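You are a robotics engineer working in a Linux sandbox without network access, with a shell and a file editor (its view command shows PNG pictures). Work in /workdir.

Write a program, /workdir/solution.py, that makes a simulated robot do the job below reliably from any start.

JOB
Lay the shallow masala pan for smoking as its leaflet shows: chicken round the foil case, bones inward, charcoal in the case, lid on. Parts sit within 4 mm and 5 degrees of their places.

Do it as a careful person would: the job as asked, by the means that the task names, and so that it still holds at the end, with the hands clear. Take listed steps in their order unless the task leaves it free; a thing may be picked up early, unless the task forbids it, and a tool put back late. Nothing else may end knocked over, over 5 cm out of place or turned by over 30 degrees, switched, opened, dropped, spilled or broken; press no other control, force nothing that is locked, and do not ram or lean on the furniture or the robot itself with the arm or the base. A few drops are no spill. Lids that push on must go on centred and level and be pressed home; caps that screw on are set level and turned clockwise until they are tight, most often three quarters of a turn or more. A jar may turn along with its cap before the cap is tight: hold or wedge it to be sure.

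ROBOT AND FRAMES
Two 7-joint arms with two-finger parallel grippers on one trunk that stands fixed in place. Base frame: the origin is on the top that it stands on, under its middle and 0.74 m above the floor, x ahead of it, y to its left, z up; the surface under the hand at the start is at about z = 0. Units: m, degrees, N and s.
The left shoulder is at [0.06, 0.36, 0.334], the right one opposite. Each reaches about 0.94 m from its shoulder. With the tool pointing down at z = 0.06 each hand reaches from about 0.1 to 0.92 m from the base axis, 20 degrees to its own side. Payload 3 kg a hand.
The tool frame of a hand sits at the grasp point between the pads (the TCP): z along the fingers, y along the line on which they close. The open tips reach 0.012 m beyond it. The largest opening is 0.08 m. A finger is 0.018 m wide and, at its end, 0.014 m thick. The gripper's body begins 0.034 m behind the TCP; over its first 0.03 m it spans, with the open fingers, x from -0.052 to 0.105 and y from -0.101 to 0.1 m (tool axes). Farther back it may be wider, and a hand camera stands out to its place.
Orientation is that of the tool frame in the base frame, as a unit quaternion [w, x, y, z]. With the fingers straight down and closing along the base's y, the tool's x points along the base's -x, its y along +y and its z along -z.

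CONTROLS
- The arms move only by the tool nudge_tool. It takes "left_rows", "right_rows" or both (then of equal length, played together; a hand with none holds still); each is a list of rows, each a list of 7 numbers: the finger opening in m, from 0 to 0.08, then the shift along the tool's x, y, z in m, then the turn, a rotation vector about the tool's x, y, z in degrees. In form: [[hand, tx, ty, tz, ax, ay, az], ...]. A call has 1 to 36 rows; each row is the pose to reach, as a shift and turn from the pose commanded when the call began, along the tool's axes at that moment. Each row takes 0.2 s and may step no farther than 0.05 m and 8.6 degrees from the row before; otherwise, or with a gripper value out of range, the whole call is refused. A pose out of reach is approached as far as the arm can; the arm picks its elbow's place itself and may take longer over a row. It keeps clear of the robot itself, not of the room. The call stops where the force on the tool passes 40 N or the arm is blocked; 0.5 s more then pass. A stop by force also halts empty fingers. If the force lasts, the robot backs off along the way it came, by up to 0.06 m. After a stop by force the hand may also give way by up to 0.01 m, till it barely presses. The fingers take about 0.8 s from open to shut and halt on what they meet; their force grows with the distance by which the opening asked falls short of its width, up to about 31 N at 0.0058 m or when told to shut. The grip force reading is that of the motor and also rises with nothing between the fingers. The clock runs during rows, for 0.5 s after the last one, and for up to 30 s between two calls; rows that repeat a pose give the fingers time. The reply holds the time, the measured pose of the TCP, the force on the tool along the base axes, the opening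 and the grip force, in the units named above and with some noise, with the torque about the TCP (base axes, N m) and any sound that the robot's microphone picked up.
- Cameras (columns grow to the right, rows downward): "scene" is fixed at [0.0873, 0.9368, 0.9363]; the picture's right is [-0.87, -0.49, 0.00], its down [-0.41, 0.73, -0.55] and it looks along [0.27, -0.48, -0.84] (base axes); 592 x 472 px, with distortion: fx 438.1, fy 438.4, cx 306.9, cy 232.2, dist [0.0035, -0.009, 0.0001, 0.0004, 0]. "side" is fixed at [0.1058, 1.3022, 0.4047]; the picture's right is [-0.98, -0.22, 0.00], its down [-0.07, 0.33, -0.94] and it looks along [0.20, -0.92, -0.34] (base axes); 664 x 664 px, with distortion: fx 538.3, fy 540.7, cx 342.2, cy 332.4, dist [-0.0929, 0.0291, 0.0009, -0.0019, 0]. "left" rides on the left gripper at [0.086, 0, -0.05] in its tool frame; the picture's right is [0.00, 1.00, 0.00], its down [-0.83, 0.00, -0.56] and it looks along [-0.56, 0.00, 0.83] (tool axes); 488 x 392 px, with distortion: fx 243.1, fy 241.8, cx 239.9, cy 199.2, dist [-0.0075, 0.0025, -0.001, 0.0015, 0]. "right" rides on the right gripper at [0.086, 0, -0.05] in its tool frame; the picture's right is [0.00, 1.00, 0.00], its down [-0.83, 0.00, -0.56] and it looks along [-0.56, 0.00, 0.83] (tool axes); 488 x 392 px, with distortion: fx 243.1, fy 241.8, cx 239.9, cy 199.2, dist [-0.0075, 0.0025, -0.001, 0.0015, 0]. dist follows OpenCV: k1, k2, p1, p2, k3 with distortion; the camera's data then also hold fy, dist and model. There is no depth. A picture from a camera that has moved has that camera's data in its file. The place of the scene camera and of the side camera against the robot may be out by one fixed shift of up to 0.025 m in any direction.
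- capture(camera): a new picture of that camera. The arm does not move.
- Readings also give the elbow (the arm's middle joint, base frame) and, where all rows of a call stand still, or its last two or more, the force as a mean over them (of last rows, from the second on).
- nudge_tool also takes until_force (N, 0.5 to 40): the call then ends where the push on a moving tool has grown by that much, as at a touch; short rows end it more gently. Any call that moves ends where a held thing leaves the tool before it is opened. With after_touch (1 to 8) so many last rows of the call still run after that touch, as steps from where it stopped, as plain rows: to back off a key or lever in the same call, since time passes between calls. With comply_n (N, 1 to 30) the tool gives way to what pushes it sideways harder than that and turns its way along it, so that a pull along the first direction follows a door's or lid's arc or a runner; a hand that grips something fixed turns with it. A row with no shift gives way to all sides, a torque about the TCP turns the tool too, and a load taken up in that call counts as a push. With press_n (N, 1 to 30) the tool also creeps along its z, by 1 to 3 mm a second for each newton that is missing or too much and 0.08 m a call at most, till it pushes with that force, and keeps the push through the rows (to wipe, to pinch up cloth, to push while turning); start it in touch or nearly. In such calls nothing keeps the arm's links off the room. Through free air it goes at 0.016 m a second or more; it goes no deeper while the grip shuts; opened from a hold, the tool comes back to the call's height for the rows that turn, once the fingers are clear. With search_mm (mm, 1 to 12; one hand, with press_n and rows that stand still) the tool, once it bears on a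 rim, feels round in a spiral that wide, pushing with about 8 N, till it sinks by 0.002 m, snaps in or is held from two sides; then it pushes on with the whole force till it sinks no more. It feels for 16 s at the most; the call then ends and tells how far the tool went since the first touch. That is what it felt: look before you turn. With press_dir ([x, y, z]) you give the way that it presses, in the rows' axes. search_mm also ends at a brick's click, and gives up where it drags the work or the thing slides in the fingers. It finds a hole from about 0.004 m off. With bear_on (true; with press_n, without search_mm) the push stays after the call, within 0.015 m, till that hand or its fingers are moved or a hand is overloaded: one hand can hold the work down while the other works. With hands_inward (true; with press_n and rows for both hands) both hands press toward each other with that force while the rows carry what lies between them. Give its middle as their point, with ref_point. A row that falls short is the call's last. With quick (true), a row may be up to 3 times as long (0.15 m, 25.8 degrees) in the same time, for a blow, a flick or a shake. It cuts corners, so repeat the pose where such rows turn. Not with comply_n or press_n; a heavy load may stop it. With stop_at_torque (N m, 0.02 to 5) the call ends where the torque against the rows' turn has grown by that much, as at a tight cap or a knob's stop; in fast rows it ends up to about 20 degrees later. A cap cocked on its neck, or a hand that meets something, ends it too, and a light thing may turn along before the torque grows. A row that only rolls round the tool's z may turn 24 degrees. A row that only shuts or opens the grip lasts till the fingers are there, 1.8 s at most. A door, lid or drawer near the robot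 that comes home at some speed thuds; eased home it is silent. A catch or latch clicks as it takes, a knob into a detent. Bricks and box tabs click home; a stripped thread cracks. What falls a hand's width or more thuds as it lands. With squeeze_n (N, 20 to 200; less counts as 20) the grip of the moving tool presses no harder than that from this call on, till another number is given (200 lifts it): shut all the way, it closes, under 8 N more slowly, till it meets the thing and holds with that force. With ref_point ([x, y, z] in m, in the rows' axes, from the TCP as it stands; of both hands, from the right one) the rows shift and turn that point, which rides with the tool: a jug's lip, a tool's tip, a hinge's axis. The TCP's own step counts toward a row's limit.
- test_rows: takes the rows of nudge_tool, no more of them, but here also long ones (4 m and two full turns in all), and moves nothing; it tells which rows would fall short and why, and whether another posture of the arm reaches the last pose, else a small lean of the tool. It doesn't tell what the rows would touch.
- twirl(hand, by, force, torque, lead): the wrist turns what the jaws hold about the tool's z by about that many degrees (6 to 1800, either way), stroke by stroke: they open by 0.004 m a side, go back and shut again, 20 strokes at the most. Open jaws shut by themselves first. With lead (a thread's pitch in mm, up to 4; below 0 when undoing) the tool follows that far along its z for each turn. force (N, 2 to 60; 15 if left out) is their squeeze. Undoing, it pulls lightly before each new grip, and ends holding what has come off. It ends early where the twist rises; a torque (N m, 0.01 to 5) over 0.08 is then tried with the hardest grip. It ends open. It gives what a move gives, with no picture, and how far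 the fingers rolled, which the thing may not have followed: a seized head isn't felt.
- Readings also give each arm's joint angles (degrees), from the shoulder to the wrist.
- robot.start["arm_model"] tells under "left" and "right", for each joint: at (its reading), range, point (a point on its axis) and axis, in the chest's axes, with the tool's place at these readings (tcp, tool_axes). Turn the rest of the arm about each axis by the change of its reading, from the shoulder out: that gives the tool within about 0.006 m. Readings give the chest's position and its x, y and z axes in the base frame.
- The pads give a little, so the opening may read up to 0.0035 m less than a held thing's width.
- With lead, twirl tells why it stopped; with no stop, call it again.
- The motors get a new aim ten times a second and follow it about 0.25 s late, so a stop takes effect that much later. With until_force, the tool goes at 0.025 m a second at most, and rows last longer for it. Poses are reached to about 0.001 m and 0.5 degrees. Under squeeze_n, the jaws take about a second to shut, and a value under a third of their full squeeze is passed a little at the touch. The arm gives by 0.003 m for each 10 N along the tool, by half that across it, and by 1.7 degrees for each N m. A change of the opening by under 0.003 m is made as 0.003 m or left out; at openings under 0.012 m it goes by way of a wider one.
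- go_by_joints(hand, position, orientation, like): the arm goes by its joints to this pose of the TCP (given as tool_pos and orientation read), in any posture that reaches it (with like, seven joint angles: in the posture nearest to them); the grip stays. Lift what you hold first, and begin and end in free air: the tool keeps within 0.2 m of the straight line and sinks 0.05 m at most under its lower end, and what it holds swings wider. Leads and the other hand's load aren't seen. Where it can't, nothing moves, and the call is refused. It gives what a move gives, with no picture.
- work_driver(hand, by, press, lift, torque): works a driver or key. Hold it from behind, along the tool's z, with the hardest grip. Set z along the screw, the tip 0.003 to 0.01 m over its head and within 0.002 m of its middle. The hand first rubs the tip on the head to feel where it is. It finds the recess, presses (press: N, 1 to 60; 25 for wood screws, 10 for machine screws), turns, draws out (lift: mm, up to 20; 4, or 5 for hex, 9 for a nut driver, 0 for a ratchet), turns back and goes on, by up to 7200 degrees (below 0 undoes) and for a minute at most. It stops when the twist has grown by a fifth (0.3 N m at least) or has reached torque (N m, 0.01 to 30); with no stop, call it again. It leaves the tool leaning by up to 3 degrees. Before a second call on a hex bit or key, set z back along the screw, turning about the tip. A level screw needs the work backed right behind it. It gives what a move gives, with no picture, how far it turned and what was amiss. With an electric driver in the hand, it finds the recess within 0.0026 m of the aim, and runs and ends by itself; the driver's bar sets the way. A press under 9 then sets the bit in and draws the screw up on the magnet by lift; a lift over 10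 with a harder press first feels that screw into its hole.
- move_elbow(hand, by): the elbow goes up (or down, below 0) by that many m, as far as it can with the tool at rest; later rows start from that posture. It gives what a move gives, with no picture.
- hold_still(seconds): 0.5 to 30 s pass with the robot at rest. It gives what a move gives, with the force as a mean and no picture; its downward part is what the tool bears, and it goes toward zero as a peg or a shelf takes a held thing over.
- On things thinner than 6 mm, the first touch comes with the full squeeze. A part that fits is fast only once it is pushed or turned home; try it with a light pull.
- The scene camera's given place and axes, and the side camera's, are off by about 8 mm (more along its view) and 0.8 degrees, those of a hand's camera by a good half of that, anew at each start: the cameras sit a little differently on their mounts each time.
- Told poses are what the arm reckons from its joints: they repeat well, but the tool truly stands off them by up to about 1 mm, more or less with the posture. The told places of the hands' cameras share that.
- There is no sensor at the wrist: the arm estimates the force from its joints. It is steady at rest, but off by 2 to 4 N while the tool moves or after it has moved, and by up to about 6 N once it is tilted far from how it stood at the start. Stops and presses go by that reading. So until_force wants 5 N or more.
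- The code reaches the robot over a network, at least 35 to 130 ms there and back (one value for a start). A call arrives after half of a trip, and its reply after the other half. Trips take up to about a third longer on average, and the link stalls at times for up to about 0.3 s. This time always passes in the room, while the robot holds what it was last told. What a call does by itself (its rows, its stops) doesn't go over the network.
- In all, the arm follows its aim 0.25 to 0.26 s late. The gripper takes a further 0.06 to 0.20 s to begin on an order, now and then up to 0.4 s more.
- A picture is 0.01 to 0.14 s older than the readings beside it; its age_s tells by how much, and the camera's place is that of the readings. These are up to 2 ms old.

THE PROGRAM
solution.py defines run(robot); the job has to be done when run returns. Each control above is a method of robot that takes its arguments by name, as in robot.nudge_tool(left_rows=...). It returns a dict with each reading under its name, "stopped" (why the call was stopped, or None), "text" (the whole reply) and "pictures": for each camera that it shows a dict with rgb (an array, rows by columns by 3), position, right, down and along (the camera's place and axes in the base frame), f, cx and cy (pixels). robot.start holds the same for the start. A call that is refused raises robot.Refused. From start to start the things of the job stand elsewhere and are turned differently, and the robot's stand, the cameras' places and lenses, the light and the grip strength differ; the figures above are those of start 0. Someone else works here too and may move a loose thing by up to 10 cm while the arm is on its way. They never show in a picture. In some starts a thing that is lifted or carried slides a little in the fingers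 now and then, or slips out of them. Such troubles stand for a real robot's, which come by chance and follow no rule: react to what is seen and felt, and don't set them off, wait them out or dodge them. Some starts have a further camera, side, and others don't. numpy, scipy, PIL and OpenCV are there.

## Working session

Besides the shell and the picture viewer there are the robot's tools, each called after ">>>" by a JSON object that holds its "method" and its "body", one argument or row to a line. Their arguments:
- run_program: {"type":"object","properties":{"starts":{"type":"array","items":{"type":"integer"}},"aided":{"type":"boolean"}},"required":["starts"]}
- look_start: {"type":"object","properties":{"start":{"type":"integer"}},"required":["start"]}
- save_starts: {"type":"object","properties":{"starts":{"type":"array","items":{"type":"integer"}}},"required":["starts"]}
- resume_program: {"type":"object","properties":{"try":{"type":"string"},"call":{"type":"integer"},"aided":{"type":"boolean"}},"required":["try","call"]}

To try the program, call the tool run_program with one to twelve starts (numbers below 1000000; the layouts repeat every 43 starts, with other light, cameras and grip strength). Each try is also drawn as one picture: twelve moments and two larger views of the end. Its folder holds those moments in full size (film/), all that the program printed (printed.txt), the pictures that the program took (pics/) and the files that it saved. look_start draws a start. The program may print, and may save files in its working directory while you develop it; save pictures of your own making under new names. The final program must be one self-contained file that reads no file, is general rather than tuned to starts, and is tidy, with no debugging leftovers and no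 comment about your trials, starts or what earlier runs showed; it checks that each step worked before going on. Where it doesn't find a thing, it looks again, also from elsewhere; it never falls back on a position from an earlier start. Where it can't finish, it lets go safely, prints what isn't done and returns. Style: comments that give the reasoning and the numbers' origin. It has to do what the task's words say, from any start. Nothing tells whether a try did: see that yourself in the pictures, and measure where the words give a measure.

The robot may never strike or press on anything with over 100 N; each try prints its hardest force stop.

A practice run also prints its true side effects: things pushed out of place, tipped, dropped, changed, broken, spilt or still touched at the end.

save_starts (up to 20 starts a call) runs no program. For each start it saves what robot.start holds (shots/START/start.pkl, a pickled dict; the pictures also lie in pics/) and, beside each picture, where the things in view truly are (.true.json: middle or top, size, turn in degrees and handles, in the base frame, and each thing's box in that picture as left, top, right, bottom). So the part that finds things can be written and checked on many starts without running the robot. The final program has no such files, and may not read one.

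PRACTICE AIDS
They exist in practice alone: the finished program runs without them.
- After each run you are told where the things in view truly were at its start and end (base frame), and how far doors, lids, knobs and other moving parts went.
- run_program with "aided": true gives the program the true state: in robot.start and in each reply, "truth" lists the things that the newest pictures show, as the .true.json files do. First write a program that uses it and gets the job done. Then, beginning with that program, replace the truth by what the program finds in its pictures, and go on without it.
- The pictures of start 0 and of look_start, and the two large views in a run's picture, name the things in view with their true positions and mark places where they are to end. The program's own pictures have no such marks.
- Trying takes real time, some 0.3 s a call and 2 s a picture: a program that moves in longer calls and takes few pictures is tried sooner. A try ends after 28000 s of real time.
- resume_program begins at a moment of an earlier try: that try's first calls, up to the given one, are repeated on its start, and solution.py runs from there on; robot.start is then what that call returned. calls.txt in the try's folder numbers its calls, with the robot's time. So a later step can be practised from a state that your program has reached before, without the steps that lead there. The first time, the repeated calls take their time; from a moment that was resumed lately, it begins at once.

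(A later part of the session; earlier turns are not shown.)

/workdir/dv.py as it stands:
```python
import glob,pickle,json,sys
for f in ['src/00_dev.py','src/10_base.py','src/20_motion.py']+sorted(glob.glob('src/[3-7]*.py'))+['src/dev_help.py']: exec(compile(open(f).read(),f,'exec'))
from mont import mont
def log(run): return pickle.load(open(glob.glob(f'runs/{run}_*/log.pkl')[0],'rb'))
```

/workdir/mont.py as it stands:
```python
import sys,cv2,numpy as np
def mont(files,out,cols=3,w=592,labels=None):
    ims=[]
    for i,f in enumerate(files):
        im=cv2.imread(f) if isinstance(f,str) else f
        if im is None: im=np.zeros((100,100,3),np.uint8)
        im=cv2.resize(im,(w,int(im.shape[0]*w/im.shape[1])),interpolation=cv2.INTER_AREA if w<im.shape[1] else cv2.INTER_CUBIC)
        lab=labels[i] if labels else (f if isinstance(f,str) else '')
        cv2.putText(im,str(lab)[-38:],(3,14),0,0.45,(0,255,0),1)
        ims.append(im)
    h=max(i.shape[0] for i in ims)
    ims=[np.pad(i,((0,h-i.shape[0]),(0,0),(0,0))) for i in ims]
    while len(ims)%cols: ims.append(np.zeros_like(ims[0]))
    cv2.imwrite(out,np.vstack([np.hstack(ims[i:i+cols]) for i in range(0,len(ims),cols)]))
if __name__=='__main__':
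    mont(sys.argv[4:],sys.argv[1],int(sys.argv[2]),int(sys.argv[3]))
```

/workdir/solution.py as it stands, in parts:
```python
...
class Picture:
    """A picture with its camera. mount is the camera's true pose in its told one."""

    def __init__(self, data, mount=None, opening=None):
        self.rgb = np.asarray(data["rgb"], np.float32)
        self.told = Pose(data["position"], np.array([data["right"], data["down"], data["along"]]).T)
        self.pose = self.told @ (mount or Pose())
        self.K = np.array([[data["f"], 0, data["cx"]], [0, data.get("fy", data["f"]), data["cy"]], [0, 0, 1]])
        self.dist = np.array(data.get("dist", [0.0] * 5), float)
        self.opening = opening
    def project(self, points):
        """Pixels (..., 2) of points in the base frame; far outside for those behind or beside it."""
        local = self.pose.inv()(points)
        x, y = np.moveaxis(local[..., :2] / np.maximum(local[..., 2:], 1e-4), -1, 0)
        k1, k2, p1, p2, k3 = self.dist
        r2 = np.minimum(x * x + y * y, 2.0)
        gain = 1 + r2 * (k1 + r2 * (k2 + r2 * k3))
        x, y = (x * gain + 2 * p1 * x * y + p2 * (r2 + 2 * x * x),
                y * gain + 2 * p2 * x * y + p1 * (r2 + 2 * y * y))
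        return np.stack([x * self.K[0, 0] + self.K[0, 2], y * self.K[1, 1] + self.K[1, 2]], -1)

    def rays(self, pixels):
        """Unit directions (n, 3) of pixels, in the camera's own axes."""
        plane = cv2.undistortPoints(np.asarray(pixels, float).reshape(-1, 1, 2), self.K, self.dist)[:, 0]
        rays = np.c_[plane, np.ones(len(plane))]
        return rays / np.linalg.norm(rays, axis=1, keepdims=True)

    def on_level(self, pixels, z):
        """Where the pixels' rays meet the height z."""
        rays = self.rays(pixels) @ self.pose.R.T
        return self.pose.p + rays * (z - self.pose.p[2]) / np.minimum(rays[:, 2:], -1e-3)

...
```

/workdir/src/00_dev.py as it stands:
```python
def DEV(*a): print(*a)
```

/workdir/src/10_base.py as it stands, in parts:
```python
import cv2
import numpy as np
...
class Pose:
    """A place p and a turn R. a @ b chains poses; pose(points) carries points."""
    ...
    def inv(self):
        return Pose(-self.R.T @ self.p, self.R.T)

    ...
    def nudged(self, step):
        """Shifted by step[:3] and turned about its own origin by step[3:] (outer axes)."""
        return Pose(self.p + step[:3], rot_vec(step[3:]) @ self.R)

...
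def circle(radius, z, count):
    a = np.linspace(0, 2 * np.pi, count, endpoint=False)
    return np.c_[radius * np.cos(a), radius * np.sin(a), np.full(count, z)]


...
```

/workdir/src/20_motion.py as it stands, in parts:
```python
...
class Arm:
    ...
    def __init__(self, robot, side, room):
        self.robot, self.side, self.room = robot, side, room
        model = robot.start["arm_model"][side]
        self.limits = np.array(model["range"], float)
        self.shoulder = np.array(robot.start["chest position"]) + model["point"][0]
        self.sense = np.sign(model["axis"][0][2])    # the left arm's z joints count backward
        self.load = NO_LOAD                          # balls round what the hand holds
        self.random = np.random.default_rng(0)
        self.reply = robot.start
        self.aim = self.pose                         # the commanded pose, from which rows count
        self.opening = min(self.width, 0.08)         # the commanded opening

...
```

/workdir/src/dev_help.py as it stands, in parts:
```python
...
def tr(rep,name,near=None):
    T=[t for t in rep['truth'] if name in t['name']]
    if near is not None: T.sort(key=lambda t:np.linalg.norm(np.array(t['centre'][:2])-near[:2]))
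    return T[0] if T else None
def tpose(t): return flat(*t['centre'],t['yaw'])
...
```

View /workdir/v/a.png

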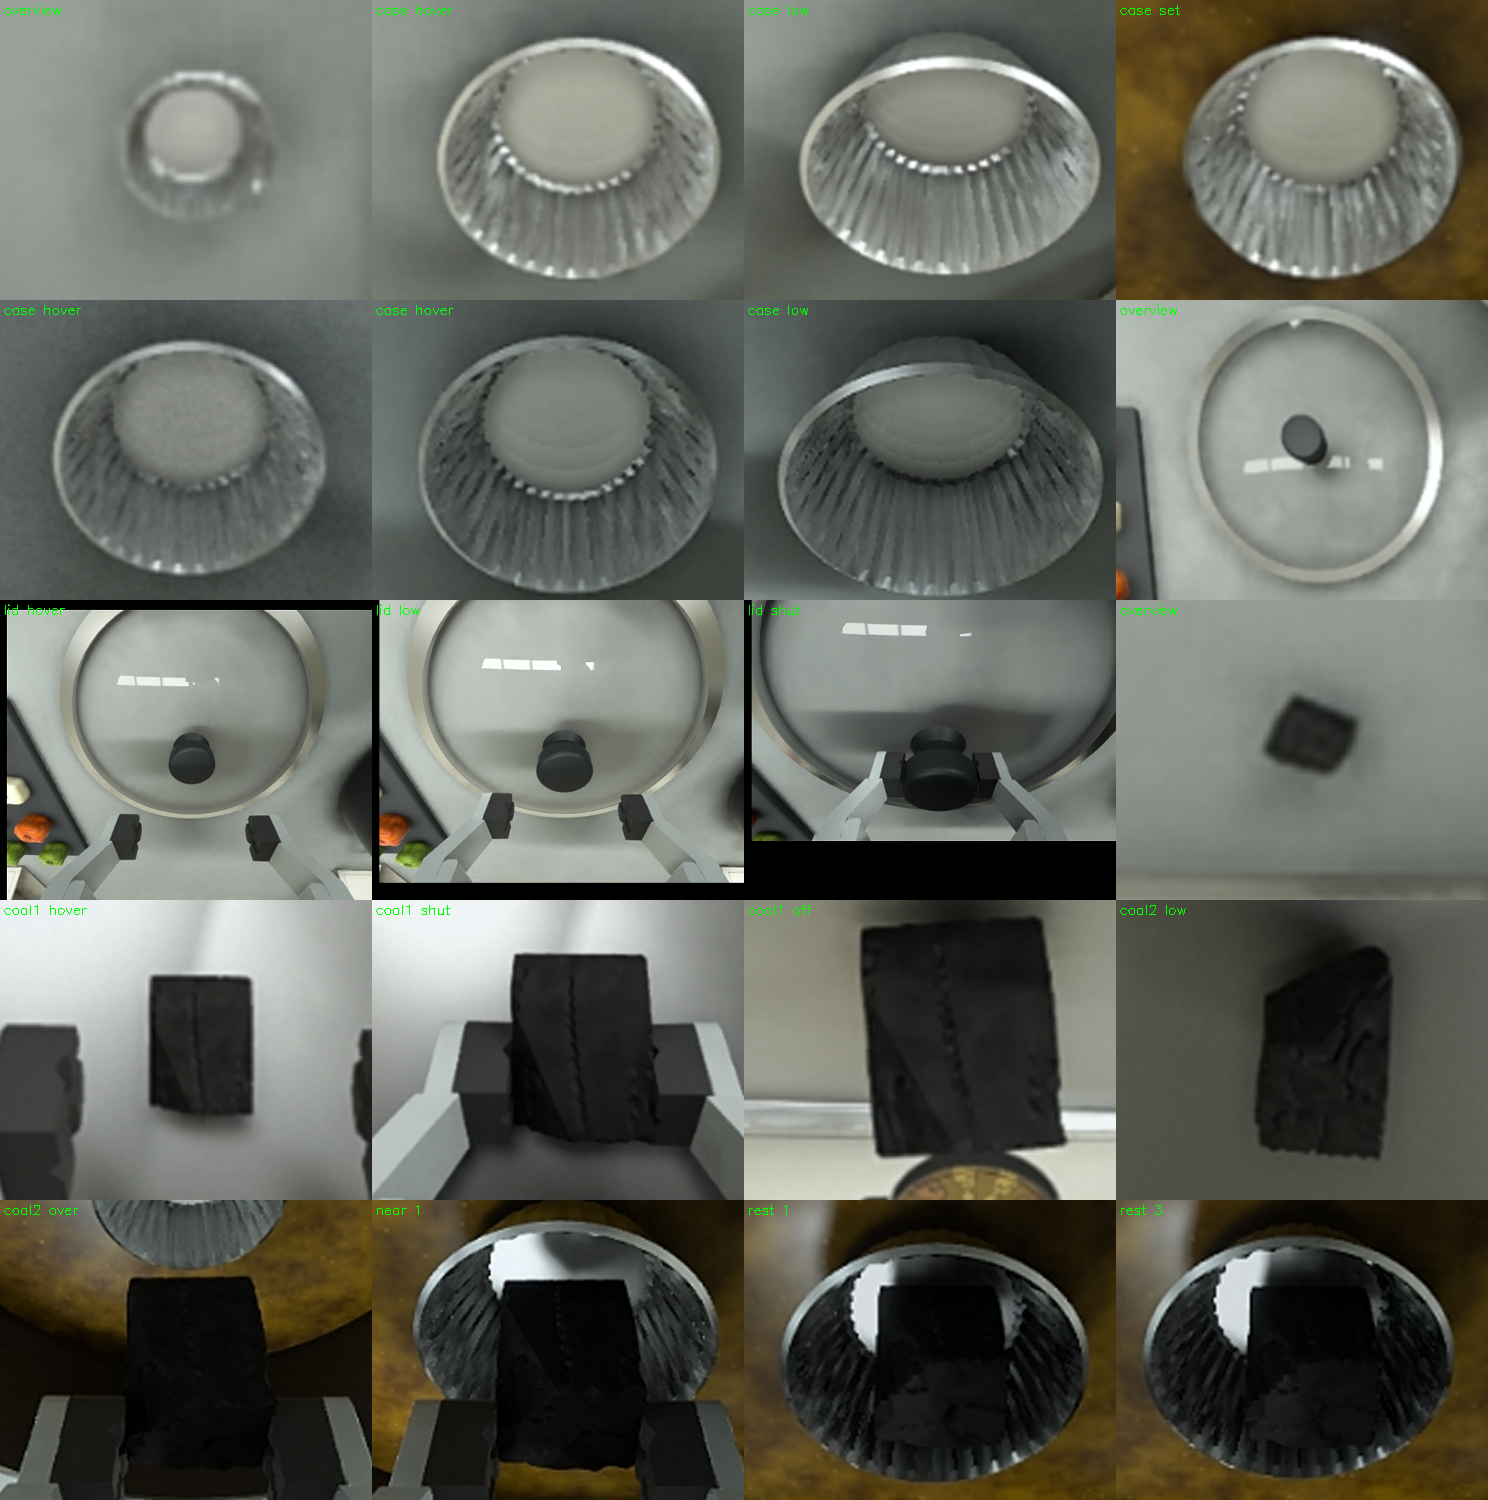

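```bash
cd /workdir && cat > src/30_picture.py <<'E'


# ---------------------------------------------------------------- pictures

def sample(image, pixels):
    """The image at pixels (n, m, 2), interpolated; zero outside."""
    return np.concatenate([cv2.remap(image, pixels[i:i + 20000].astype(np.float32), None, cv2.INTER_LINEAR)
                           for i in range(0, len(pixels), 20000)])


def fill_hull(mask, pixels, value):
    corners = cv2.convexHull(np.clip(pixels, -5000, 5000).astype(np.float32))
    cv2.fillConvexPoly(mask, np.round(corners * 16).astype(np.int32), value, shift=4)


class Picture:
    """A picture with its camera. mount is the camera's true pose in its told one."""

    def __init__(self, data, mount=Pose(), in_the_way=()):
        self.rgb = np.asarray(data["rgb"], np.float32)
        self.told = Pose(data["position"], np.array([data["right"], data["down"], data["along"]]).T)
        self.pose = self.told @ mount
        self.K = np.array([[data["f"], 0, data["cx"]], [0, data.get("fy", data["f"]), data["cy"]], [0, 0, 1]])
        self.dist = np.array(data.get("dist", [0.0] * 5), float)
        self.clear = np.pad(np.ones(np.subtract(self.rgb.shape[:2], 6), np.uint8), 3)
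        for corners in in_the_way:
            fill_hull(self.clear, self.project(corners), 0)

    def project(self, points):
        """Pixels (..., 2) of points in the base frame; far outside for those behind or beside it."""
        local = self.pose.inv()(points)
        x, y = np.moveaxis(local[..., :2] / np.maximum(local[..., 2:], 1e-4), -1, 0)
        k1, k2, p1, p2, k3 = self.dist
        r2 = np.minimum(x * x + y * y, 2.0)
        gain = 1 + r2 * (k1 + r2 * (k2 + r2 * k3))
        x, y = (x * gain + 2 * p1 * x * y + p2 * (r2 + 2 * x * x),
                y * gain + 2 * p2 * x * y + p1 * (r2 + 2 * y * y))
        return np.stack([x * self.K[0, 0] + self.K[0, 2], y * self.K[1, 1] + self.K[1, 2]], -1)

    def rays(self, pixels):
        """Unit directions (n, 3) of pixels, in the camera's own axes."""
        plane = cv2.undistortPoints(np.asarray(pixels, float).reshape(-1, 1, 2), self.K, self.dist)[:, 0]
        rays = np.c_[plane, np.ones(len(plane))]
        return rays / np.linalg.norm(rays, axis=1, keepdims=True)

    def on_level(self, pixels, z):
        """Where the pixels' rays meet the height z."""
        return on_level(self.pose, self.rays(pixels), z)

    def sees(self, points):
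        """Which points (n, 3) lie in the picture and not behind the fingers."""
        return sample(self.clear, self.project(points)[None])[0] > 0

    @cached_property
    def orange(self):
        """About 0 on grey things, 0.3 to 0.9 on marinade and masala, in light or shade."""
        red, _, blue = cv2.split(cv2.GaussianBlur(self.rgb, (0, 0), 0.7))
        return (red - blue) / (red + blue + 12)

    @cached_property
    def edges(self):
        """Each edge's direction as (cos 2a, sin 2a), scaled by how it stands out nearby.

        So a faint edge in the hand's shadow counts about as much as a bright one.
        """
        gy, gx = np.gradient(cv2.GaussianBlur(self.rgb, (0, 0), 0.8), axis=(0, 1))
        strength = np.sqrt((gx * gx + gy * gy).sum(2))
        scale = strength * (cv2.GaussianBlur(strength, (0, 0), 3) + np.median(strength)) + 1e-6
        return np.dstack([(gx * gx - gy * gy).sum(2), 2 * (gx * gy).sum(2)]) * (self.clear / scale)[..., None]


def on_level(camera, rays, z):
    rays = rays @ camera.R.T
    return camera.p + rays * (z - camera.p[2]) / np.minimum(rays[:, 2:], -1e-3)


def fingers(tool, width):
    """Corners of the two fingers, with 1.5 mm to spare."""
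    return [tool([(x, side * (width / 2 + y), z) for x in (-0.0105, 0.0105) for y, z in profile])
            for side in (-1, 1)
            for profile in ([(-0.0015, 0.0135), (0.0155, 0.0135), (0.018, -0.01), (-0.0015, -0.01)],
                            [(0.003, -0.008), (0.018, -0.008), (0.030, -0.05), (0.012, -0.05)])]


class Shape:
    """A thing's looks in its own frame: convex parts, and level rings as (radius, z)."""

    def __init__(self, parts=(), rings=()):
        self.parts, self.rings = parts, rings

    def outline(self, picture, pose):
        """Points on the outline in this picture, and the edge's direction at each as in Picture.edges."""
        loops, body = [], np.zeros_like(picture.clear)
        for part in self.parts:
            pixels = picture.project(pose(part))
            loops.append(part[cv2.convexHull(pixels.astype(np.float32), returnPoints=False)[:, 0]])
            fill_hull(body, pixels, 1)
        inner = cv2.erode(body, np.ones((3, 3)), borderValue=0)
        loops += [circle(radius, z, 90) for radius, z in self.rings]
        points, angles = [], []
        for loop in loops:
            pixels = picture.project(pose(np.vstack([loop, loop[:1]])))
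            sides = np.diff(pixels, axis=0)
            run = np.r_[0, np.cumsum(np.minimum(np.hypot(*sides.T), 300))]
            at = np.interp(np.arange(0, run[-1], max(1.5, run[-1] / 150)), run, np.arange(len(run)))
            i = at.astype(int)
            points.append(loop[i] + (np.roll(loop, -1, 0) - loop)[i] * (at - i)[:, None])
            angles.append(2 * np.arctan2(sides[i, 0], -sides[i, 1]))
        points, angles = np.vstack(points), np.concatenate(angles)
        pixels = picture.project(pose(points))[None]
        shown = (sample(picture.clear, pixels)[0] > 0) & (sample(inner * np.float32(1), pixels)[0] < 0.5)
        return points[shown], np.c_[np.cos(angles), np.sin(angles)][shown]

    def match(self, pictures, pose, steps=np.zeros((1, 6)), blur=0.0):
        """How well the outline lies on edges, for the pose nudged by each step.

        About 1 where the thing is, about 0 elsewhere. blur (m) widens the edges.
        """
        turns = Rotation.from_rotvec(steps[:, 3:]).as_matrix() @ pose.R
        total, count = np.zeros(len(steps)), 0
        for picture in pictures:
            points, directions = self.outline(picture, pose)
            if len(points):
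                sigma = blur * picture.K[0, 0] / np.linalg.norm(pose.p - picture.pose.p)
                edges = cv2.GaussianBlur(picture.edges, (0, 0), sigma) if sigma > 0.7 else picture.edges
                placed = points @ turns.transpose(0, 2, 1) + (pose.p + steps[:, :3])[:, None]
                total += (sample(edges, picture.project(placed)) * directions).sum((1, 2))
                count += len(points)
        return total / max(count, 30)

    def fit(self, pictures, pose, ways):
        """The best pose, and its match, within some steps (k, 6) each way of the given one."""
        counts = [int(np.clip(self.travel(way) / 0.0015, 3, 8 if len(ways) < 4 else 4)) for way in ways]
        ways = np.array(ways) / np.array(counts)[:, None]
        for _ in range(4):
            steps = np.stack(np.meshgrid(*[np.arange(-n, n + 1) for n in counts]), -1).reshape(-1, len(ways)) @ ways
            matches = self.match(pictures, pose, steps, 0.35 * max(map(self.travel, ways)))
            pose = pose.nudged(steps[np.argmax(matches)])
            ways, counts = ways / 2.5, [3 if len(ways) < 4 else 2] * len(ways)
        return pose, float(matches.max())

    def travel(self, step):
        """About how far a step moves the outline."""
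        size = max([np.abs(part).max() for part in self.parts] + [radius for radius, _ in self.rings])
        return np.linalg.norm(step[:3]) + 0.7 * size * np.linalg.norm(step[3:])


def sliding(shift, degrees=0.0, lift=0.0):
    """The ways in which a thing on a level surface may be off."""
    ways = np.diag([shift, shift, lift, 0, 0, np.radians(degrees)])
    return ways[ways.any(1)]
E
sed -i 's/^import cv2$/from functools import cached_property\n\nimport cv2/' src/10_base.py
cat > src/31_shapes.py <<'E'


# ---------------------------------------------------------------- the things' shapes

def lofted(sections):
    """Convex parts between elliptic sections along x: (x, middle y, middle z, half y, half z) in mm."""
    ring = circle(1, 0, 16)[:, [2, 0, 1]]
    rings = [([x, y, z] + ring * [0, ry, rz]) / 1000 for x, y, z, ry, rz in sections]
    return [np.vstack(pair) for pair in zip(rings, rings[1:])]


def hull(corners):
    return [np.reshape(corners, (-1, 3)) / 1000]


# Measured from the things' silhouettes, in mm about the middle of each.
# A drumstick lies along x with its bone toward -x.
DRUMSTICK = Shape(lofted([
    (-38.3, 0, -7.5, 3.5, 3.4), (-36.5, 0, -7.3, 6.6, 6.0), (-32, 0.2, -7, 8.9, 7.4), (-26, 0.1, -7, 6.7, 6.0),
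    (-21, -0.7, -6.1, 4.8, 4.6), (-12, -1.8, -4, 9.1, 8.4), (0, -0.4, -3.1, 14.4, 11.6), (10, -0.9, -0.8, 15.2, 16.2),
    (18, -0.7, -0.3, 17.7, 15.4), (26, -0.9, -1.8, 15.3, 13.3), (32, -1.3, -1.3, 11.6, 10.2),
    (36, -1.7, -0.7, 7.1, 5.0), (38.7, -1.4, -1.1, 1.7, 0.8)]))
CHUNK = Shape(hull([
    24.4, -2.1, -9.7, -22.1, 9.3, 10.3, -16.8, -18.7, 6.2, -8.9, 15.0, -15.2, 1.3, 5.3, 16.6, -21.6, -4.5, -14.4,
    11.4, -17.5, 3.2, 19.8, 14.4, 5.5, 2.0, -7.9, -15.5, -19.3, -15.1, 11.2, -12.0, 19.0, 1.4, -21.3, 16.2, -10.0,
    19.1, 16.1, -13.3, 16.3, -12.4, -16.4, -23.2, -10.0, 2.3, -15.4, -14.0, -15.1, -23.8, 9.8, -9.3,
    -17.4, -10.0, 13.6, 3.4, -17.9, -12.0, -5.2, 14.5, 11.9, 19.1, -9.6, 9.7, 21.8, 6.4, 0.6]))
RIM_RADIUS, RIM_HEIGHT = 0.120, 0.075


def rim_rays(picture, middle, reach):
    """Rays to where the pan's dark inside meets its bright rim, sought so far (m) about a guess."""
    offsets = np.arange(-reach, reach, 0.0002)
    points = np.r_[middle[:2], RIM_HEIGHT] + circle(1, 0, 120)[:, None] * (RIM_RADIUS + offsets)[:, None]
    pixels = picture.project(points)
    # Masala and marinade have next to no blue; steel has.
    blue = ndimage.gaussian_filter1d(sample(np.ascontiguousarray(picture.rgb[..., 2]), pixels), 2, axis=1)
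    rise = np.gradient(blue, axis=1) / (np.minimum.accumulate(blue, axis=1) + 25)
    # The first steep rise outward: the rim's outer edge may rise again to a bright top.
    steep = (rise > 0.5 * rise.max(1, keepdims=True)) & (rise >= np.roll(rise, -1, 1)) & (rise >= np.roll(rise, 1, 1))
    found = pixels[np.arange(len(pixels)), steep.argmax(1)]
    good = sample(picture.clear, pixels).all(1) & (blue.max(1) > 1.8 * blue.min(1) + 8)
    return picture.rays(found[good]) if good.any() else np.zeros((0, 3))


def rim_misfit(camera, rays, middle):
    """How far the rays pass the rim, in pixels or thereabouts."""
    points = on_level(camera, rays, RIM_HEIGHT)
    return (np.hypot(*(points[:, :2] - middle).T) - RIM_RADIUS) * 240 / np.linalg.norm(points - camera.p, axis=1)


def calibrate(pictures, middle):
    """The camera's mount and the pan's middle, from pictures of the rim taken from several sides."""
    unknowns = np.r_[np.zeros(6), middle[:2]]
    for reach in (0.016, 0.006, 0.003):
        for picture in pictures:
            picture.pose = picture.told @ Pose().nudged(unknowns[:6])
        rays = [rim_rays(picture, unknowns[6:], reach) for picture in pictures]

        def misfit(x):
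            mount = Pose().nudged(x[:6])
            # The mount is said to be off by some 4 mm and 0.4 degrees.
            return np.concatenate([rim_misfit(p.told @ mount, r, x[6:]) for p, r in zip(pictures, rays)]
                                  + [x[:6] / [0.003, 0.003, 0.006, 0.005, 0.005, 0.005]])
        result = least_squares(misfit, unknowns, loss="soft_l1", f_scale=0.3, x_scale=0.001)
        unknowns = result.x
    return Pose().nudged(unknowns[:6]), unknowns[6:], float(np.median(np.abs(result.fun)))
E
cat >> dv.py <<'E'
def toolpose(r):
    w,x,y,z=r['left_orientation']; return Pose(r['left_tool_pos'],Rotation.from_quat([x,y,z,w]).as_matrix())
def pic(r,mount=Pose()):
    P=Picture(r['pictures']['left'],mount,[])
    # fingers ride with the told camera
    return Picture(r['pictures']['left'],mount,fingers(toolpose(r),r['left_grip_width']))
def mstr(m): return (m.p*1000).round(1),Rotation.from_matrix(m.R).as_rotvec(degrees=True).round(2)
def bgr(P): return P.rgb.clip(0,255).astype(np.uint8)[...,::-1].copy()
def overlay(P,items,centre=None,k=2,size=(372,300),gain=1):
    u,v=P.project(centre) if centre is not None else (P.rgb.shape[1]/2,P.rgb.shape[0]/2)
    M=np.array([[k,0,size[0]/2-u*k],[0,k,size[1]/2-v*k]]); im=cv2.warpAffine((bgr(P)*float(gain)).clip(0,255).astype(np.uint8),M,size,flags=cv2.INTER_CUBIC)
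    for (S,pose),c in zip(items,[(255,0,255),(0,255,0),(255,255,0)]*20):
        for q in P.project(pose(S.outline(P,pose)[0]))@M[:,:2].T+M[:,2]: cv2.circle(im,tuple(np.round(q).astype(int)),0,c,1)
    return im
E
cat > c1.py <<'E'
from dv import *
import dv
D=dict(log('020')); print(tr(D['overview'],'masala'))
for R in (0.1195,0.120,0.1205):
  dv.RIM_RADIUS=R
  for tags in (['overview','calib 180','calib 90','calib -90'],['calib 180','calib 90','calib -90'],['overview','calib 180','calib 90','calib -90','case set','case over','pan 180','pan -90']+[f'{i} set' for i in range(9)]):
    m,c,e=calibrate([pic(D[t]) for t in tags],np.array([0.303,0.46])); print(R,len(tags),mstr(m),c.round(4),round(e,3))
ims=[]
for t in ['overview','0 shut','case near','6 low','4 over','0 hover']:
    P=pic(D[t],m); im=bgr(P); cv2.drawContours(im,cv2.findContours(P.clear,1,1)[0],-1,(255,0,255),1); ims.append(im)
mont(ims,'v/a.png',3,488,['']*9)
E
python3 c1.py
```

```text
{'name': 'shallow masala pan', 'centre': [0.3, 0.464, 0.038], 'size': [0.334, 0.246, 0.075], 'yaw': -1.0, 'tilt': 0, 'foot_top_z': [0.0, 0.075]}
0.1195 4 (array([-4.5,  0.8, -1.9]), array([-0.27,  0.  , -0.37])) [0.2989 0.4643] 0.16
0.1195 3 (array([-4. ,  0.3, -1.9]), array([-0.38, -0.16, -0.03])) [0.2989 0.4643] 0.168
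0.1195 17 (array([-4. ,  1.6, -2.4]), array([-0.21, -0.07, -0.49])) [0.2994 0.4642] 0.333
0.12 4 (array([-4.4,  0.9, -2.9]), array([-0.28, -0.03, -0.34])) [0.2989 0.4643] 0.159
0.12 3 (array([-4.1,  0.3, -2.9]), array([-0.39, -0.15, -0.03])) [0.2989 0.4643] 0.163
0.12 17 (array([-4.2,  1. , -3.1]), array([-0.33, -0.02, -0.53])) [0.2994 0.4641] 0.313
0.1205 4 (array([-4.1,  1.1, -3.9]), array([-0.26, -0.11, -0.25])) [0.2989 0.4643] 0.173
0.1205 3 (array([-4.1,  0.4, -3.9]), array([-0.39, -0.15, -0.03])) [0.2989 0.4643] 0.165
0.1205 17 (array([-4.4,  0.4, -3.8]), array([-0.44,  0.02, -0.58])) [0.2993 0.4641] 0.308
```

View /workdir/v/a.png

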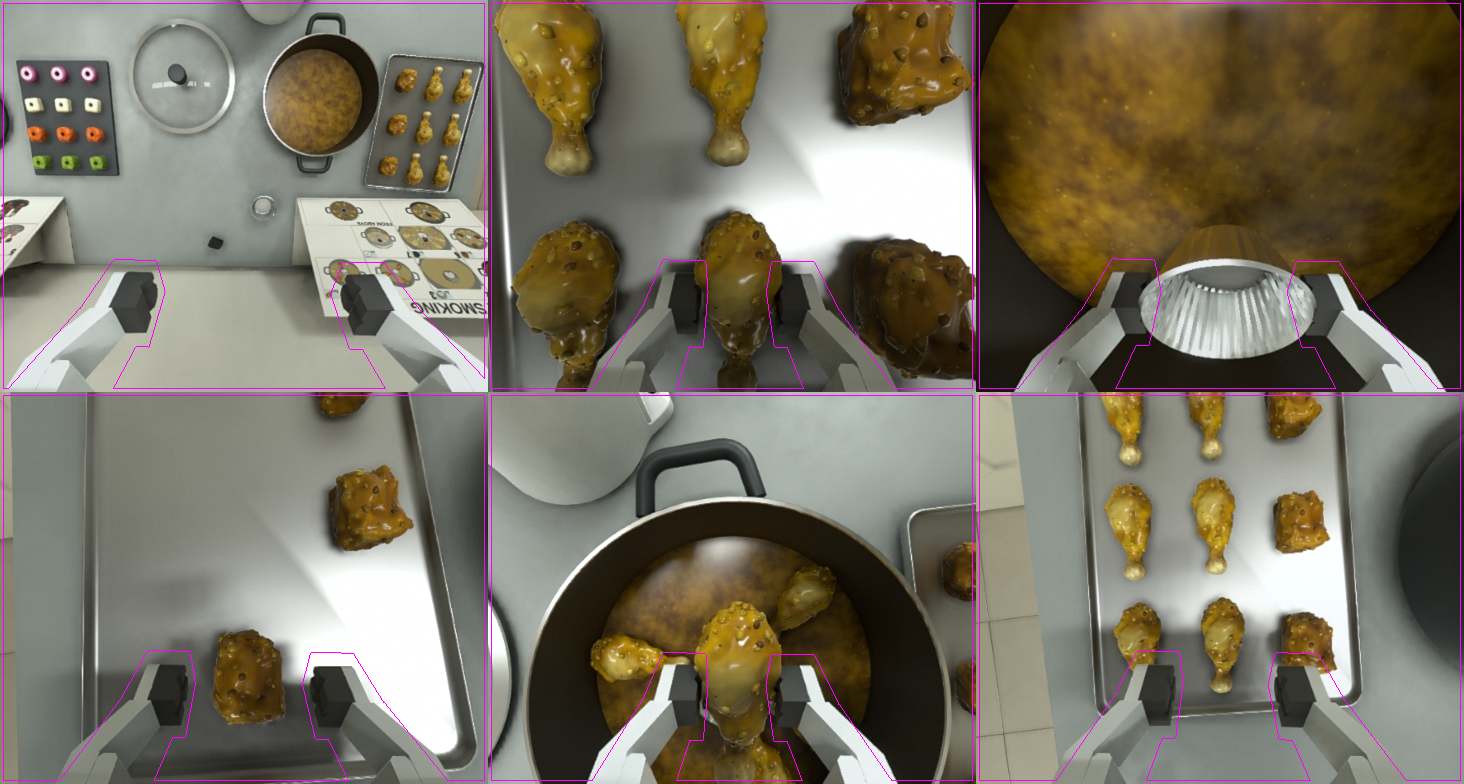

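```bash
cd /workdir && python3 - <<'E'
import re
s=open('src/30_picture.py').read()
a=s.index('def fingers'); b=s.index('class Shape')
s=s[:a]+'''def fingers(tool, width):
    """Corners of the two fingers' tips and roots, with a millimetre to spare."""
    return [tool([(x, side * (width / 2 + y), z) for x in (-0.0095, 0.0095) for y, z in profile])
            for side in (-1, 1)
            for profile in ([(0.0, 0.0105), (0.0135, 0.0105), (0.018, -0.01), (0.0, -0.01)],
                            [(0.007, -0.008), (0.018, -0.008), (0.032, -0.05), (0.015, -0.05)])]


'''+s[b:]
open('src/30_picture.py','w').write(s)
E
cat > c2.py <<'E'
from dv import *
import dv
for run in ('020','019','025','023'):
    Ls=log(run); D=dict(Ls)
    t=[tr(r,'masala') for _,r in Ls if tr(r,'masala')][0]; c=np.array(t['centre'][:2])
    Ps=[pic(r) for tag,r in Ls if any(k in tag for k in ('overview','calib','pan ',' set',' over')) and np.linalg.norm(np.array(r['left_tool_pos'][:2])-c)<0.3 and tr(r,'masala')]
    Ps=[P for P in Ps if P.sees(circle(0.12,0.075,50)+np.r_[c,0]).mean()>0.4]
    m,c2,e=calibrate(Ps,c); rays=[rim_rays(P,c2,0.003) for P in Ps]
    def f(x,fixH):
        dv.RIM_RADIUS=x[8]; dv.RIM_HEIGHT=0.075 if fixH else x[9]; mm=Pose().nudged(x[:6])
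        return np.concatenate([rim_misfit(P.told@mm,r,x[6:8]) for P,r in zip(Ps,rays)]+[[(x[9]-0.075)*10]])
    print(run,len(Ps),c,mstr(m),c2.round(4),e)
    for fixH in (1,0):
        s=least_squares(f,np.r_[m.p,0,0,0,c2,0.12,0.075],args=(fixH,),loss='soft_l1',f_scale=0.3,x_scale=0.001); print('   ',mstr(Pose().nudged(s.x[:6])),s.x[6:].round(4),np.median(abs(s.fun)).round(3))
    dv.RIM_RADIUS=0.12; dv.RIM_HEIGHT=0.075
E
python3 c2.py
```

```text
020 26 [0.3   0.464] (array([-4.3,  0.9, -3.1]), array([-0.34,  0.01, -0.57])) [0.2994 0.4641] 0.3049847382061711
    (array([-4.4,  0.7, -3.3]), array([-0.38,  0.02, -0.58])) [0.2994 0.464  0.1202 0.075 ] 0.306
    (array([-4.4,  0.7, -2.6]), array([-0.31,  0.01, -0.59])) [0.2994 0.464  0.1204 0.074 ] 0.32
019 14 [0.345 0.45 ] (array([-0.7, -0.1, -9.3]), array([-0.64, -0.08, -0.04])) [0.3446 0.4495] 0.316671940341689
    (array([-1. ,  2.1, -7.5]), array([-0.33, -0.01, -0.04])) [0.3447 0.4496 0.1183 0.075 ] 0.338
    (array([-1.1,  1.9, -6.1]), array([-0.19, -0.01, -0.11])) [0.3447 0.4495 0.119  0.0727] 0.279
025 3 [0.334 0.453] (array([-1.8, -0.5,  6.1]), array([ 0.15, -0.04, -0.01])) [0.3335 0.4532] 0.21894718688918613
    (array([-1.5,  3.7, 46.3]), array([ 0.25, -0.19,  0.27])) [0.3332 0.4525 0.0827 0.075 ] 0.207
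    (array([-1.5,  3.6, 46.5]), array([ 0.25, -0.19,  0.26])) [0.3332 0.4525 0.0827 0.0748] 0.207
023 3 [0.345 0.45 ] (array([-0.8,  2.2, -9. ]), array([-0.28, -0.02, -0.04])) [0.345  0.4499] 0.3224093083711916
    (array([-3.9,  4.7, 42.2]), array([-0.28,  1.69, -2.41])) [0.3436 0.4497 0.077  0.075 ] 0.311
    (array([  0.7,  99.2, -67. ]), array([-0.2 ,  2.19, -3.01])) [0.3533 0.4546 0.0678 0.2272] 0.243
```

```bash
cd /workdir && sed -i 's/RIM_RADIUS, RIM_HEIGHT = 0.120, 0.075/RIM_RADIUS, RIM_HEIGHT = 0.1195, 0.075/' src/31_shapes.py && cat >> dv.py <<'E'
_M={}
def mount_of(run):
    if run in _M: return _M[run]
    Ls=log(run); t=[tr(r,'masala') for _,r in Ls if tr(r,'masala')][0]; c=np.array(t['centre'][:2])
    Ps=[pic(r) for tag,r in Ls if any(k in tag for k in ('overview','calib','pan ',' set',' over')) and np.linalg.norm(np.array(r['left_tool_pos'][:2])-c)<0.3 and tr(r,'masala')]
    Ps=[P for P in Ps if P.sees(circle(0.12,0.075,50)+np.r_[c,0]).mean()>0.4]
    _M[run]=calibrate(Ps,c)[0]; return _M[run]
def err(T,F): return np.r_[(T.inv()(F.p)*1000),(F.yaw-T.yaw+180)%360-180]
E
cat > c3.py <<'E'
from dv import *
import time
rng=np.random.default_rng(0)
for run in ('020','019'):
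    m=mount_of(run); R={}; t0=time.time()
    for tag,r in log(run):
        kind=tag.split()[-1]
        if not(tag[0].isdigit() or tag.startswith('pan')) or kind in('up','over','near','shut','round'): continue
        P=pic(r,m); ts=[t for t in r['truth'] if 'marinated' in t['name']]
        ts.sort(key=lambda t:np.linalg.norm(np.array(t['centre'][:2])-r['left_tool_pos'][:2]))
        if not tag.startswith('pan'):
            ts=ts[:1]
            if kind=='set' and 'pre' not in tag: ts=[t for t in r['truth'] if 'marinated' in t['name'] and np.linalg.norm(np.array(t['centre'])-last)<0.004]
            if ts: last=np.array(ts[0]['centre'])
        for t in ts:
            S=DRUMSTICK if 'drum' in t['name'] else CHUNK; T=tpose(t)
            G=T.nudged(np.r_[rng.uniform(-1,1,2)*0.005,0,0,0,rng.uniform(-.15,.15)])
            F,sc=S.fit([P],G,sliding(0.008,14))
            R.setdefault((t['name'][10:15],('pre ' if 'pre' in tag else '')+(kind if not tag.startswith('pan') else tag)),[]).append(np.r_[err(T,F)[[0,1,3]],sc])
    for k,v in sorted(R.items()):
        v=np.array(v); print(run,k,len(v),'mean',v.mean(0).round(1),'sd',v.std(0).round(1),'max',abs(v).max(0).round(1)[:3],'minscore',v[:,3].min().round(2))
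    print(time.time()-t0)
E
python3 c3.py
```

```text
020 ('drums', 'hover') 6 mean [-1.1  0.4 -0.3  0.9] sd [0.3 0.4 0.3 0.1] max [1.7 1.2 0.9] minscore 0.72
020 ('drums', 'low') 6 mean [-1.3  0.4 -0.2  0.9] sd [0.3 0.5 0.2 0.1] max [1.8 1.2 0.5] minscore 0.83
020 ('drums', 'off') 6 mean [-1.5  0.6  0.3  1. ] sd [0.5 0.4 0.5 0. ] max [2.1 1.2 1. ] minscore 0.9
020 ('drums', 'pan -90') 6 mean [1.  0.6 1.  0.9] sd [0.8 0.8 0.2 0.1] max [2.1 2.  1.3] minscore 0.79
020 ('drums', 'pan 180') 6 mean [1.  0.7 1.  0.9] sd [0.2 0.4 0.4 0. ] max [1.2 1.2 1.7] minscore 0.89
020 ('drums', 'set') 6 mean [-0.8  0.6  0.4  0.9] sd [1.  0.2 0.8 0.1] max [1.7 0.9 1.5] minscore 0.78
020 ('thigh', 'hover') 3 mean [-1.3 -0.3 -2.3  1.2] sd [0.3 0.6 0.8 0.1] max [1.6 0.7 3.3] minscore 1.09
020 ('thigh', 'low') 3 mean [-1.1  0.3 -2.6  1. ] sd [0.4 0.4 1.1 0.1] max [1.5 0.9 4. ] minscore 0.94
020 ('thigh', 'off') 3 mean [-1.1  0.4 -2.8  0.8] sd [0.2 0.6 0.7 0. ] max [1.4 1.  3.5] minscore 0.82
020 ('thigh', 'pan -90') 3 mean [1.4 0.5 0.1 0.9] sd [1.6 0.8 1.  0.2] max [3.5 1.1 1.3] minscore 0.74
020 ('thigh', 'pan 180') 3 mean [-0.3  0.6  2.   0.9] sd [0.3 0.7 0.8 0.2] max [0.8 1.6 3. ] minscore 0.79
020 ('thigh', 'pre hover') 3 mean [-1.1  0.6 -0.7  1.2] sd [0.4 0.3 0.7 0. ] max [1.6 1.  1.6] minscore 1.14
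020 ('thigh', 'pre low') 3 mean [-0.7  0.3  0.2  0.8] sd [0.4 0.2 0.5 0. ] max [1.2 0.6 0.8] minscore 0.81
020 ('thigh', 'pre off') 3 mean [-0.4  0.4  0.8  0.7] sd [0.1 0.3 0.6 0. ] max [0.4 0.8 1.6] minscore 0.73
020 ('thigh', 'pre set') 3 mean [-0.7  0.2 -0.3  1.2] sd [0.3 0.3 0.3 0. ] max [1.1 0.6 0.7] minscore 1.11
020 ('thigh', 'set') 3 mean [-0.6  0.7  0.5  1.1] sd [0.8 0.6 1.2 0.1] max [1.5 1.5 1.9] minscore 0.97
2.7990128993988037
019 ('drums', 'hover') 6 mean [-1.  -0.2  0.2  0.8] sd [0.4 0.4 0.3 0.1] max [1.5 0.6 0.6] minscore 0.68
019 ('drums', 'low') 6 mean [-0.9 -0.2  0.3  0.8] sd [0.3 0.4 0.2 0.1] max [1.3 0.9 0.7] minscore 0.72
019 ('drums', 'off') 6 mean [-1.8  0.8  0.2  0.8] sd [0.8 0.6 0.8 0.1] max [2.6 1.7 1.1] minscore 0.74
019 ('drums', 'set') 6 mean [-1.4  0.6  0.1  0.8] sd [1.  0.6 1.  0.1] max [2.5 1.5 1.2] minscore 0.67
019 ('thigh', 'hover') 1 mean [-1.7 -0.1 -0.6  1.1] sd [0. 0. 0. 0.] max [1.7 0.1 0.6] minscore 1.11
019 ('thigh', 'low') 1 mean [-0.8  0.4 -0.4  0.9] sd [0. 0. 0. 0.] max [0.8 0.4 0.4] minscore 0.88
019 ('thigh', 'pre hover') 1 mean [-0.5 -0.1  0.3  1.1] sd [0. 0. 0. 0.] max [0.5 0.1 0.3] minscore 1.09
019 ('thigh', 'pre low') 1 mean [-0.2 -1.4  3.6  0.7] sd [0. 0. 0. 0.] max [0.2 1.4 3.6] minscore 0.74
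019 ('thigh', 'pre off') 1 mean [-0.2  1.   4.6  0.7] sd [0. 0. 0. 0.] max [0.2 1.  4.6] minscore 0.65
019 ('thigh', 'pre set') 1 mean [-0.4  0.4 -2.   1. ] sd [0. 0. 0. 0.] max [0.4 0.4 2. ] minscore 1.01
1.446042537689209
```

```bash
cd /workdir && cat >> dv.py <<'E'
def edge_targets(P,S,pose,reach=2.5):
    pts,d=S.outline(P,pose)
    if not len(pts): return pts,d,d
    a=np.arctan2(d[:,1],d[:,0])/2; n=np.c_[np.cos(a),np.sin(a)]; px=P.project(pose(pts)); o=np.arange(-reach,reach+.01,0.125)
    v=(sample(P.edges,px[:,None]+o[:,None]*n[:,None])*d[:,None]).sum(-1); v=ndimage.gaussian_filter1d(v,3,axis=1); k=v.argmax(1)
    ok=(v.max(1)>0.6)&(k>0)&(k<len(o)-1)
    return pts[ok],n[ok],(px+o[k][:,None]*n)[ok]
E
cat > c4.py <<'E'
from dv import *
import dv
OUT={}
for run in ('020','019'):
    m=mount_of(run); obs=[]; rims=[]
    for tag,r in log(run):
        kind=tag.split()[-1]; P=pic(r,m); t=tr(r,'masala')
        if t and P.sees(circle(0.12,0.075,50)+np.r_[t['centre'][:2],0]).mean()>0.4 and np.linalg.norm(P.pose.p-t['centre'])<0.3: c=np.array(t['centre'][:2]); rims.append((P,rim_rays(P,c,0.004)))
        if not(tag[0].isdigit() or tag.startswith('pan')) or kind in('up','over','near','shut','round'): continue
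        for t in r['truth']:
            if 'drum' not in t['name']: continue
            T=tpose(t); T.p[2]=0.0195 if t['centre'][2]<0.021 else 0.0235
            if P.sees(T(np.array([[-.04,0,0],[.04,0,0],[0,.02,0],[0,-.02,0]]))).all() and np.linalg.norm(P.pose.p-T.p)<0.3:
                F,sc=DRUMSTICK.fit([P],T,sliding(0.003,4))
                if sc>0.7: pts,n,q=edge_targets(P,DRUMSTICK,F); obs.append((P,T,pts[::3],n[::3],q[::3]))
    def f(x):
        mm=Pose().nudged(x[:6]); out=[]
        for P,T,pts,n,q in obs:
            P.pose=P.told@mm; out.append(((P.project(T(pts+x[6:9]))-q)*n).sum(1))
        dv.RIM_RADIUS=x[9]; dv.RIM_HEIGHT=x[10]
        return np.concatenate(out+[rim_misfit(P.told@mm,r,x[11:13]) for P,r in rims])
    s=least_squares(f,np.r_[m.p,0,0,0,0,0,0,0.1195,0.075,c],loss='soft_l1',f_scale=0.7,x_scale=0.001)
    print(run,len(obs),len(rims),mstr(m),'->',mstr(Pose().nudged(s.x[:6])),(s.x[6:]*1000).round(1),np.median(abs(s.fun)).round(2))
    dv.RIM_RADIUS=0.1195; dv.RIM_HEIGHT=0.075
    print({(t['centre'][2],tuple(t['foot_top_z'])) for _,r in log(run) for t in r['truth'] if 'marinated' in t['name'] and t['centre'][2]<0.026})
E
python3 c4.py
```

```text
020 55 25 (array([-4.2,  1.6, -2.4]), array([-0.22, -0.02, -0.55])) -> (array([-3.9,  0.7, -2.3]), array([-0.25, -0.1 , -0.46])) [ -0.1   0.6   0.2 120.6  73.4 299.4 464. ] 0.56
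{(0.02, (0.004, 0.036)), (0.019, (0.004, 0.035)), (0.023, (0.008, 0.039)), (0.024, (0.008, 0.04))}
019 39 14 (array([-0.8,  0.5, -8.8]), array([-0.54, -0.05,  0.01])) -> (array([-0.8,  1.2, -6.4]), array([-0.36, -0.05, -0.03])) [ -0.8   0.3  -1.7 119.2  72.9 344.7 449.5] 0.6
{(0.02, (0.004, 0.036)), (0.019, (0.004, 0.035)), (0.023, (0.008, 0.039))}
```

```bash
cd /workdir && sed -i 's/RIM_RADIUS, RIM_HEIGHT = 0.1195, 0.075/RIM_RADIUS, RIM_HEIGHT = 0.120, 0.0732/' src/31_shapes.py && sed -i "s/else CHUNK; T=tpose(t)/else CHUNK; T=tpose(t); T.p[2]=(0.0195 if S is DRUMSTICK else 0.0198)+0.004*(t['centre'][2]>0.0215)/; s/m=mount_of(run);/m=mount_of(run); print(mstr(m));/" c3.py && python3 c3.py; cat > c1.py <<'E'
from dv import *
D=dict(log('020'))
for tags in (['overview','calib 180','calib 90','calib -90'],['calib 180','calib 90','calib -90'],['overview','calib 180','calib 90','calib -90','case over']):
    m,c,e=calibrate([pic(D[t]) for t in tags],np.array([0.303,0.46])); print(len(tags),mstr(m),c.round(4),round(e,3))
E
python3 c1.py
```

```text
(array([-4.2,  1.5, -1.3]), array([-0.1 , -0.03, -0.58]))
020 ('drums', 'hover') 6 mean [-0.   0.6  0.2  0.9] sd [0.2 0.3 0.4 0.1] max [0.5 1.3 0.8] minscore 0.76
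020 ('drums', 'low') 6 mean [-0.   0.6  0.2  0.9] sd [0.3 0.5 0.2 0.1] max [0.6 1.5 0.5] minscore 0.83
020 ('drums', 'off') 6 mean [-0.1  0.8  0.5  1. ] sd [0.5 0.4 0.3 0. ] max [0.8 1.3 1.1] minscore 0.94
020 ('drums', 'pan -90') 6 mean [0.2 0.7 1.  0.9] sd [0.5 0.5 0.3 0.1] max [1.  1.6 1.5] minscore 0.82
020 ('drums', 'pan 180') 6 mean [0.3 0.8 1.  0.9] sd [0.4 0.2 0.3 0. ] max [0.9 1.  1.7] minscore 0.92
020 ('drums', 'set') 6 mean [0.  0.7 0.6 0.9] sd [0.6 0.2 0.6 0.1] max [1.1 1.1 1.5] minscore 0.78
020 ('thigh', 'hover') 3 mean [-0.6 -0.1 -1.9  1.2] sd [0.3 0.6 0.3 0.1] max [0.8 0.8 2.3] minscore 1.1
020 ('thigh', 'low') 3 mean [-0.4  0.3 -2.2  1. ] sd [0.4 0.5 0.3 0.1] max [0.8 0.9 2.6] minscore 0.95
020 ('thigh', 'off') 3 mean [-0.4  0.4 -2.2  0.9] sd [0.3 0.6 0.6 0. ] max [0.8 0.9 3. ] minscore 0.9
020 ('thigh', 'pan -90') 3 mean [0.8 0.6 0.6 0.9] sd [1.8 0.4 1.3 0.2] max [3.4 1.  1.6] minscore 0.75
020 ('thigh', 'pan 180') 3 mean [-0.7  0.7  1.8  1. ] sd [0.3 0.4 1.  0.2] max [1.  1.3 2.7] minscore 0.8
020 ('thigh', 'pre hover') 3 mean [-1.2  0.8 -0.6  1.2] sd [0.3 0.3 0.8 0. ] max [1.6 1.2 1.3] minscore 1.15
020 ('thigh', 'pre low') 3 mean [-1.   0.6 -0.7  0.9] sd [0.3 0.2 0.1 0. ] max [1.4 0.9 0.9] minscore 0.9
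020 ('thigh', 'pre off') 3 mean [-0.6  0.4  0.2  0.8] sd [0.1 0.3 0.6 0. ] max [0.7 0.9 1. ] minscore 0.78
020 ('thigh', 'pre set') 3 mean [-0.8  0.4 -0.3  1.2] sd [0.3 0.2 1.  0. ] max [1.2 0.7 1.7] minscore 1.11
020 ('thigh', 'set') 3 mean [-0.   0.9  0.4  1.1] sd [0.4 0.6 1.1 0.1] max [0.6 1.6 1.6] minscore 1.01
2.820803165435791
(array([-1.1,  0.4, -7.7]), array([-0.45,  0.02, -0.06]))
019 ('drums', 'hover') 6 mean [0.1 0.  0.6 0.8] sd [0.4 0.4 0.4 0.1] max [0.7 0.5 1. ] minscore 0.75
019 ('drums', 'low') 6 mean [0.1 0.  0.6 0.9] sd [0.2 0.4 0.2 0.1] max [0.4 0.7 0.8] minscore 0.77
019 ('drums', 'off') 6 mean [-0.3  0.9  0.   0.9] sd [0.8 0.6 0.8 0. ] max [1.2 1.8 1.1] minscore 0.78
019 ('drums', 'set') 6 mean [-0.6  0.7  0.   0.8] sd [0.7 0.6 0.8 0.1] max [1.7 1.6 1.1] minscore 0.66
019 ('thigh', 'hover') 1 mean [-0.9  0.1 -0.6  1.2] sd [0. 0. 0. 0.] max [0.9 0.1 0.6] minscore 1.16
019 ('thigh', 'low') 1 mean [-0.9  0.6 -0.1  0.9] sd [0. 0. 0. 0.] max [0.9 0.6 0.1] minscore 0.93
019 ('thigh', 'pre hover') 1 mean [-0.5  0.3 -2.1  1.1] sd [0. 0. 0. 0.] max [0.5 0.3 2.1] minscore 1.1
019 ('thigh', 'pre low') 1 mean [-0.3 -0.8  2.5  0.8] sd [0. 0. 0. 0.] max [0.3 0.8 2.5] minscore 0.78
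019 ('thigh', 'pre off') 1 mean [-0.3  0.3 -1.1  0.7] sd [0. 0. 0. 0.] max [0.3 0.3 1.1] minscore 0.69
019 ('thigh', 'pre set') 1 mean [-0.6  0.7 -1.4  1. ] sd [0. 0. 0. 0.] max [0.6 0.7 1.4] minscore 1.04
1.346940517425537
4 (array([-4.1,  0. , -1.3]), array([-0.3 , -0.11, -0.21])) [0.299  0.4643] 0.156
3 (array([-4.1, -0.4, -1.3]), array([-0.37, -0.14, -0.03])) [0.2989 0.4643] 0.164
5 (array([-3.9,  0.8, -1.5]), array([-0.16, -0.19, -0.01])) [0.299  0.4643] 0.18
```

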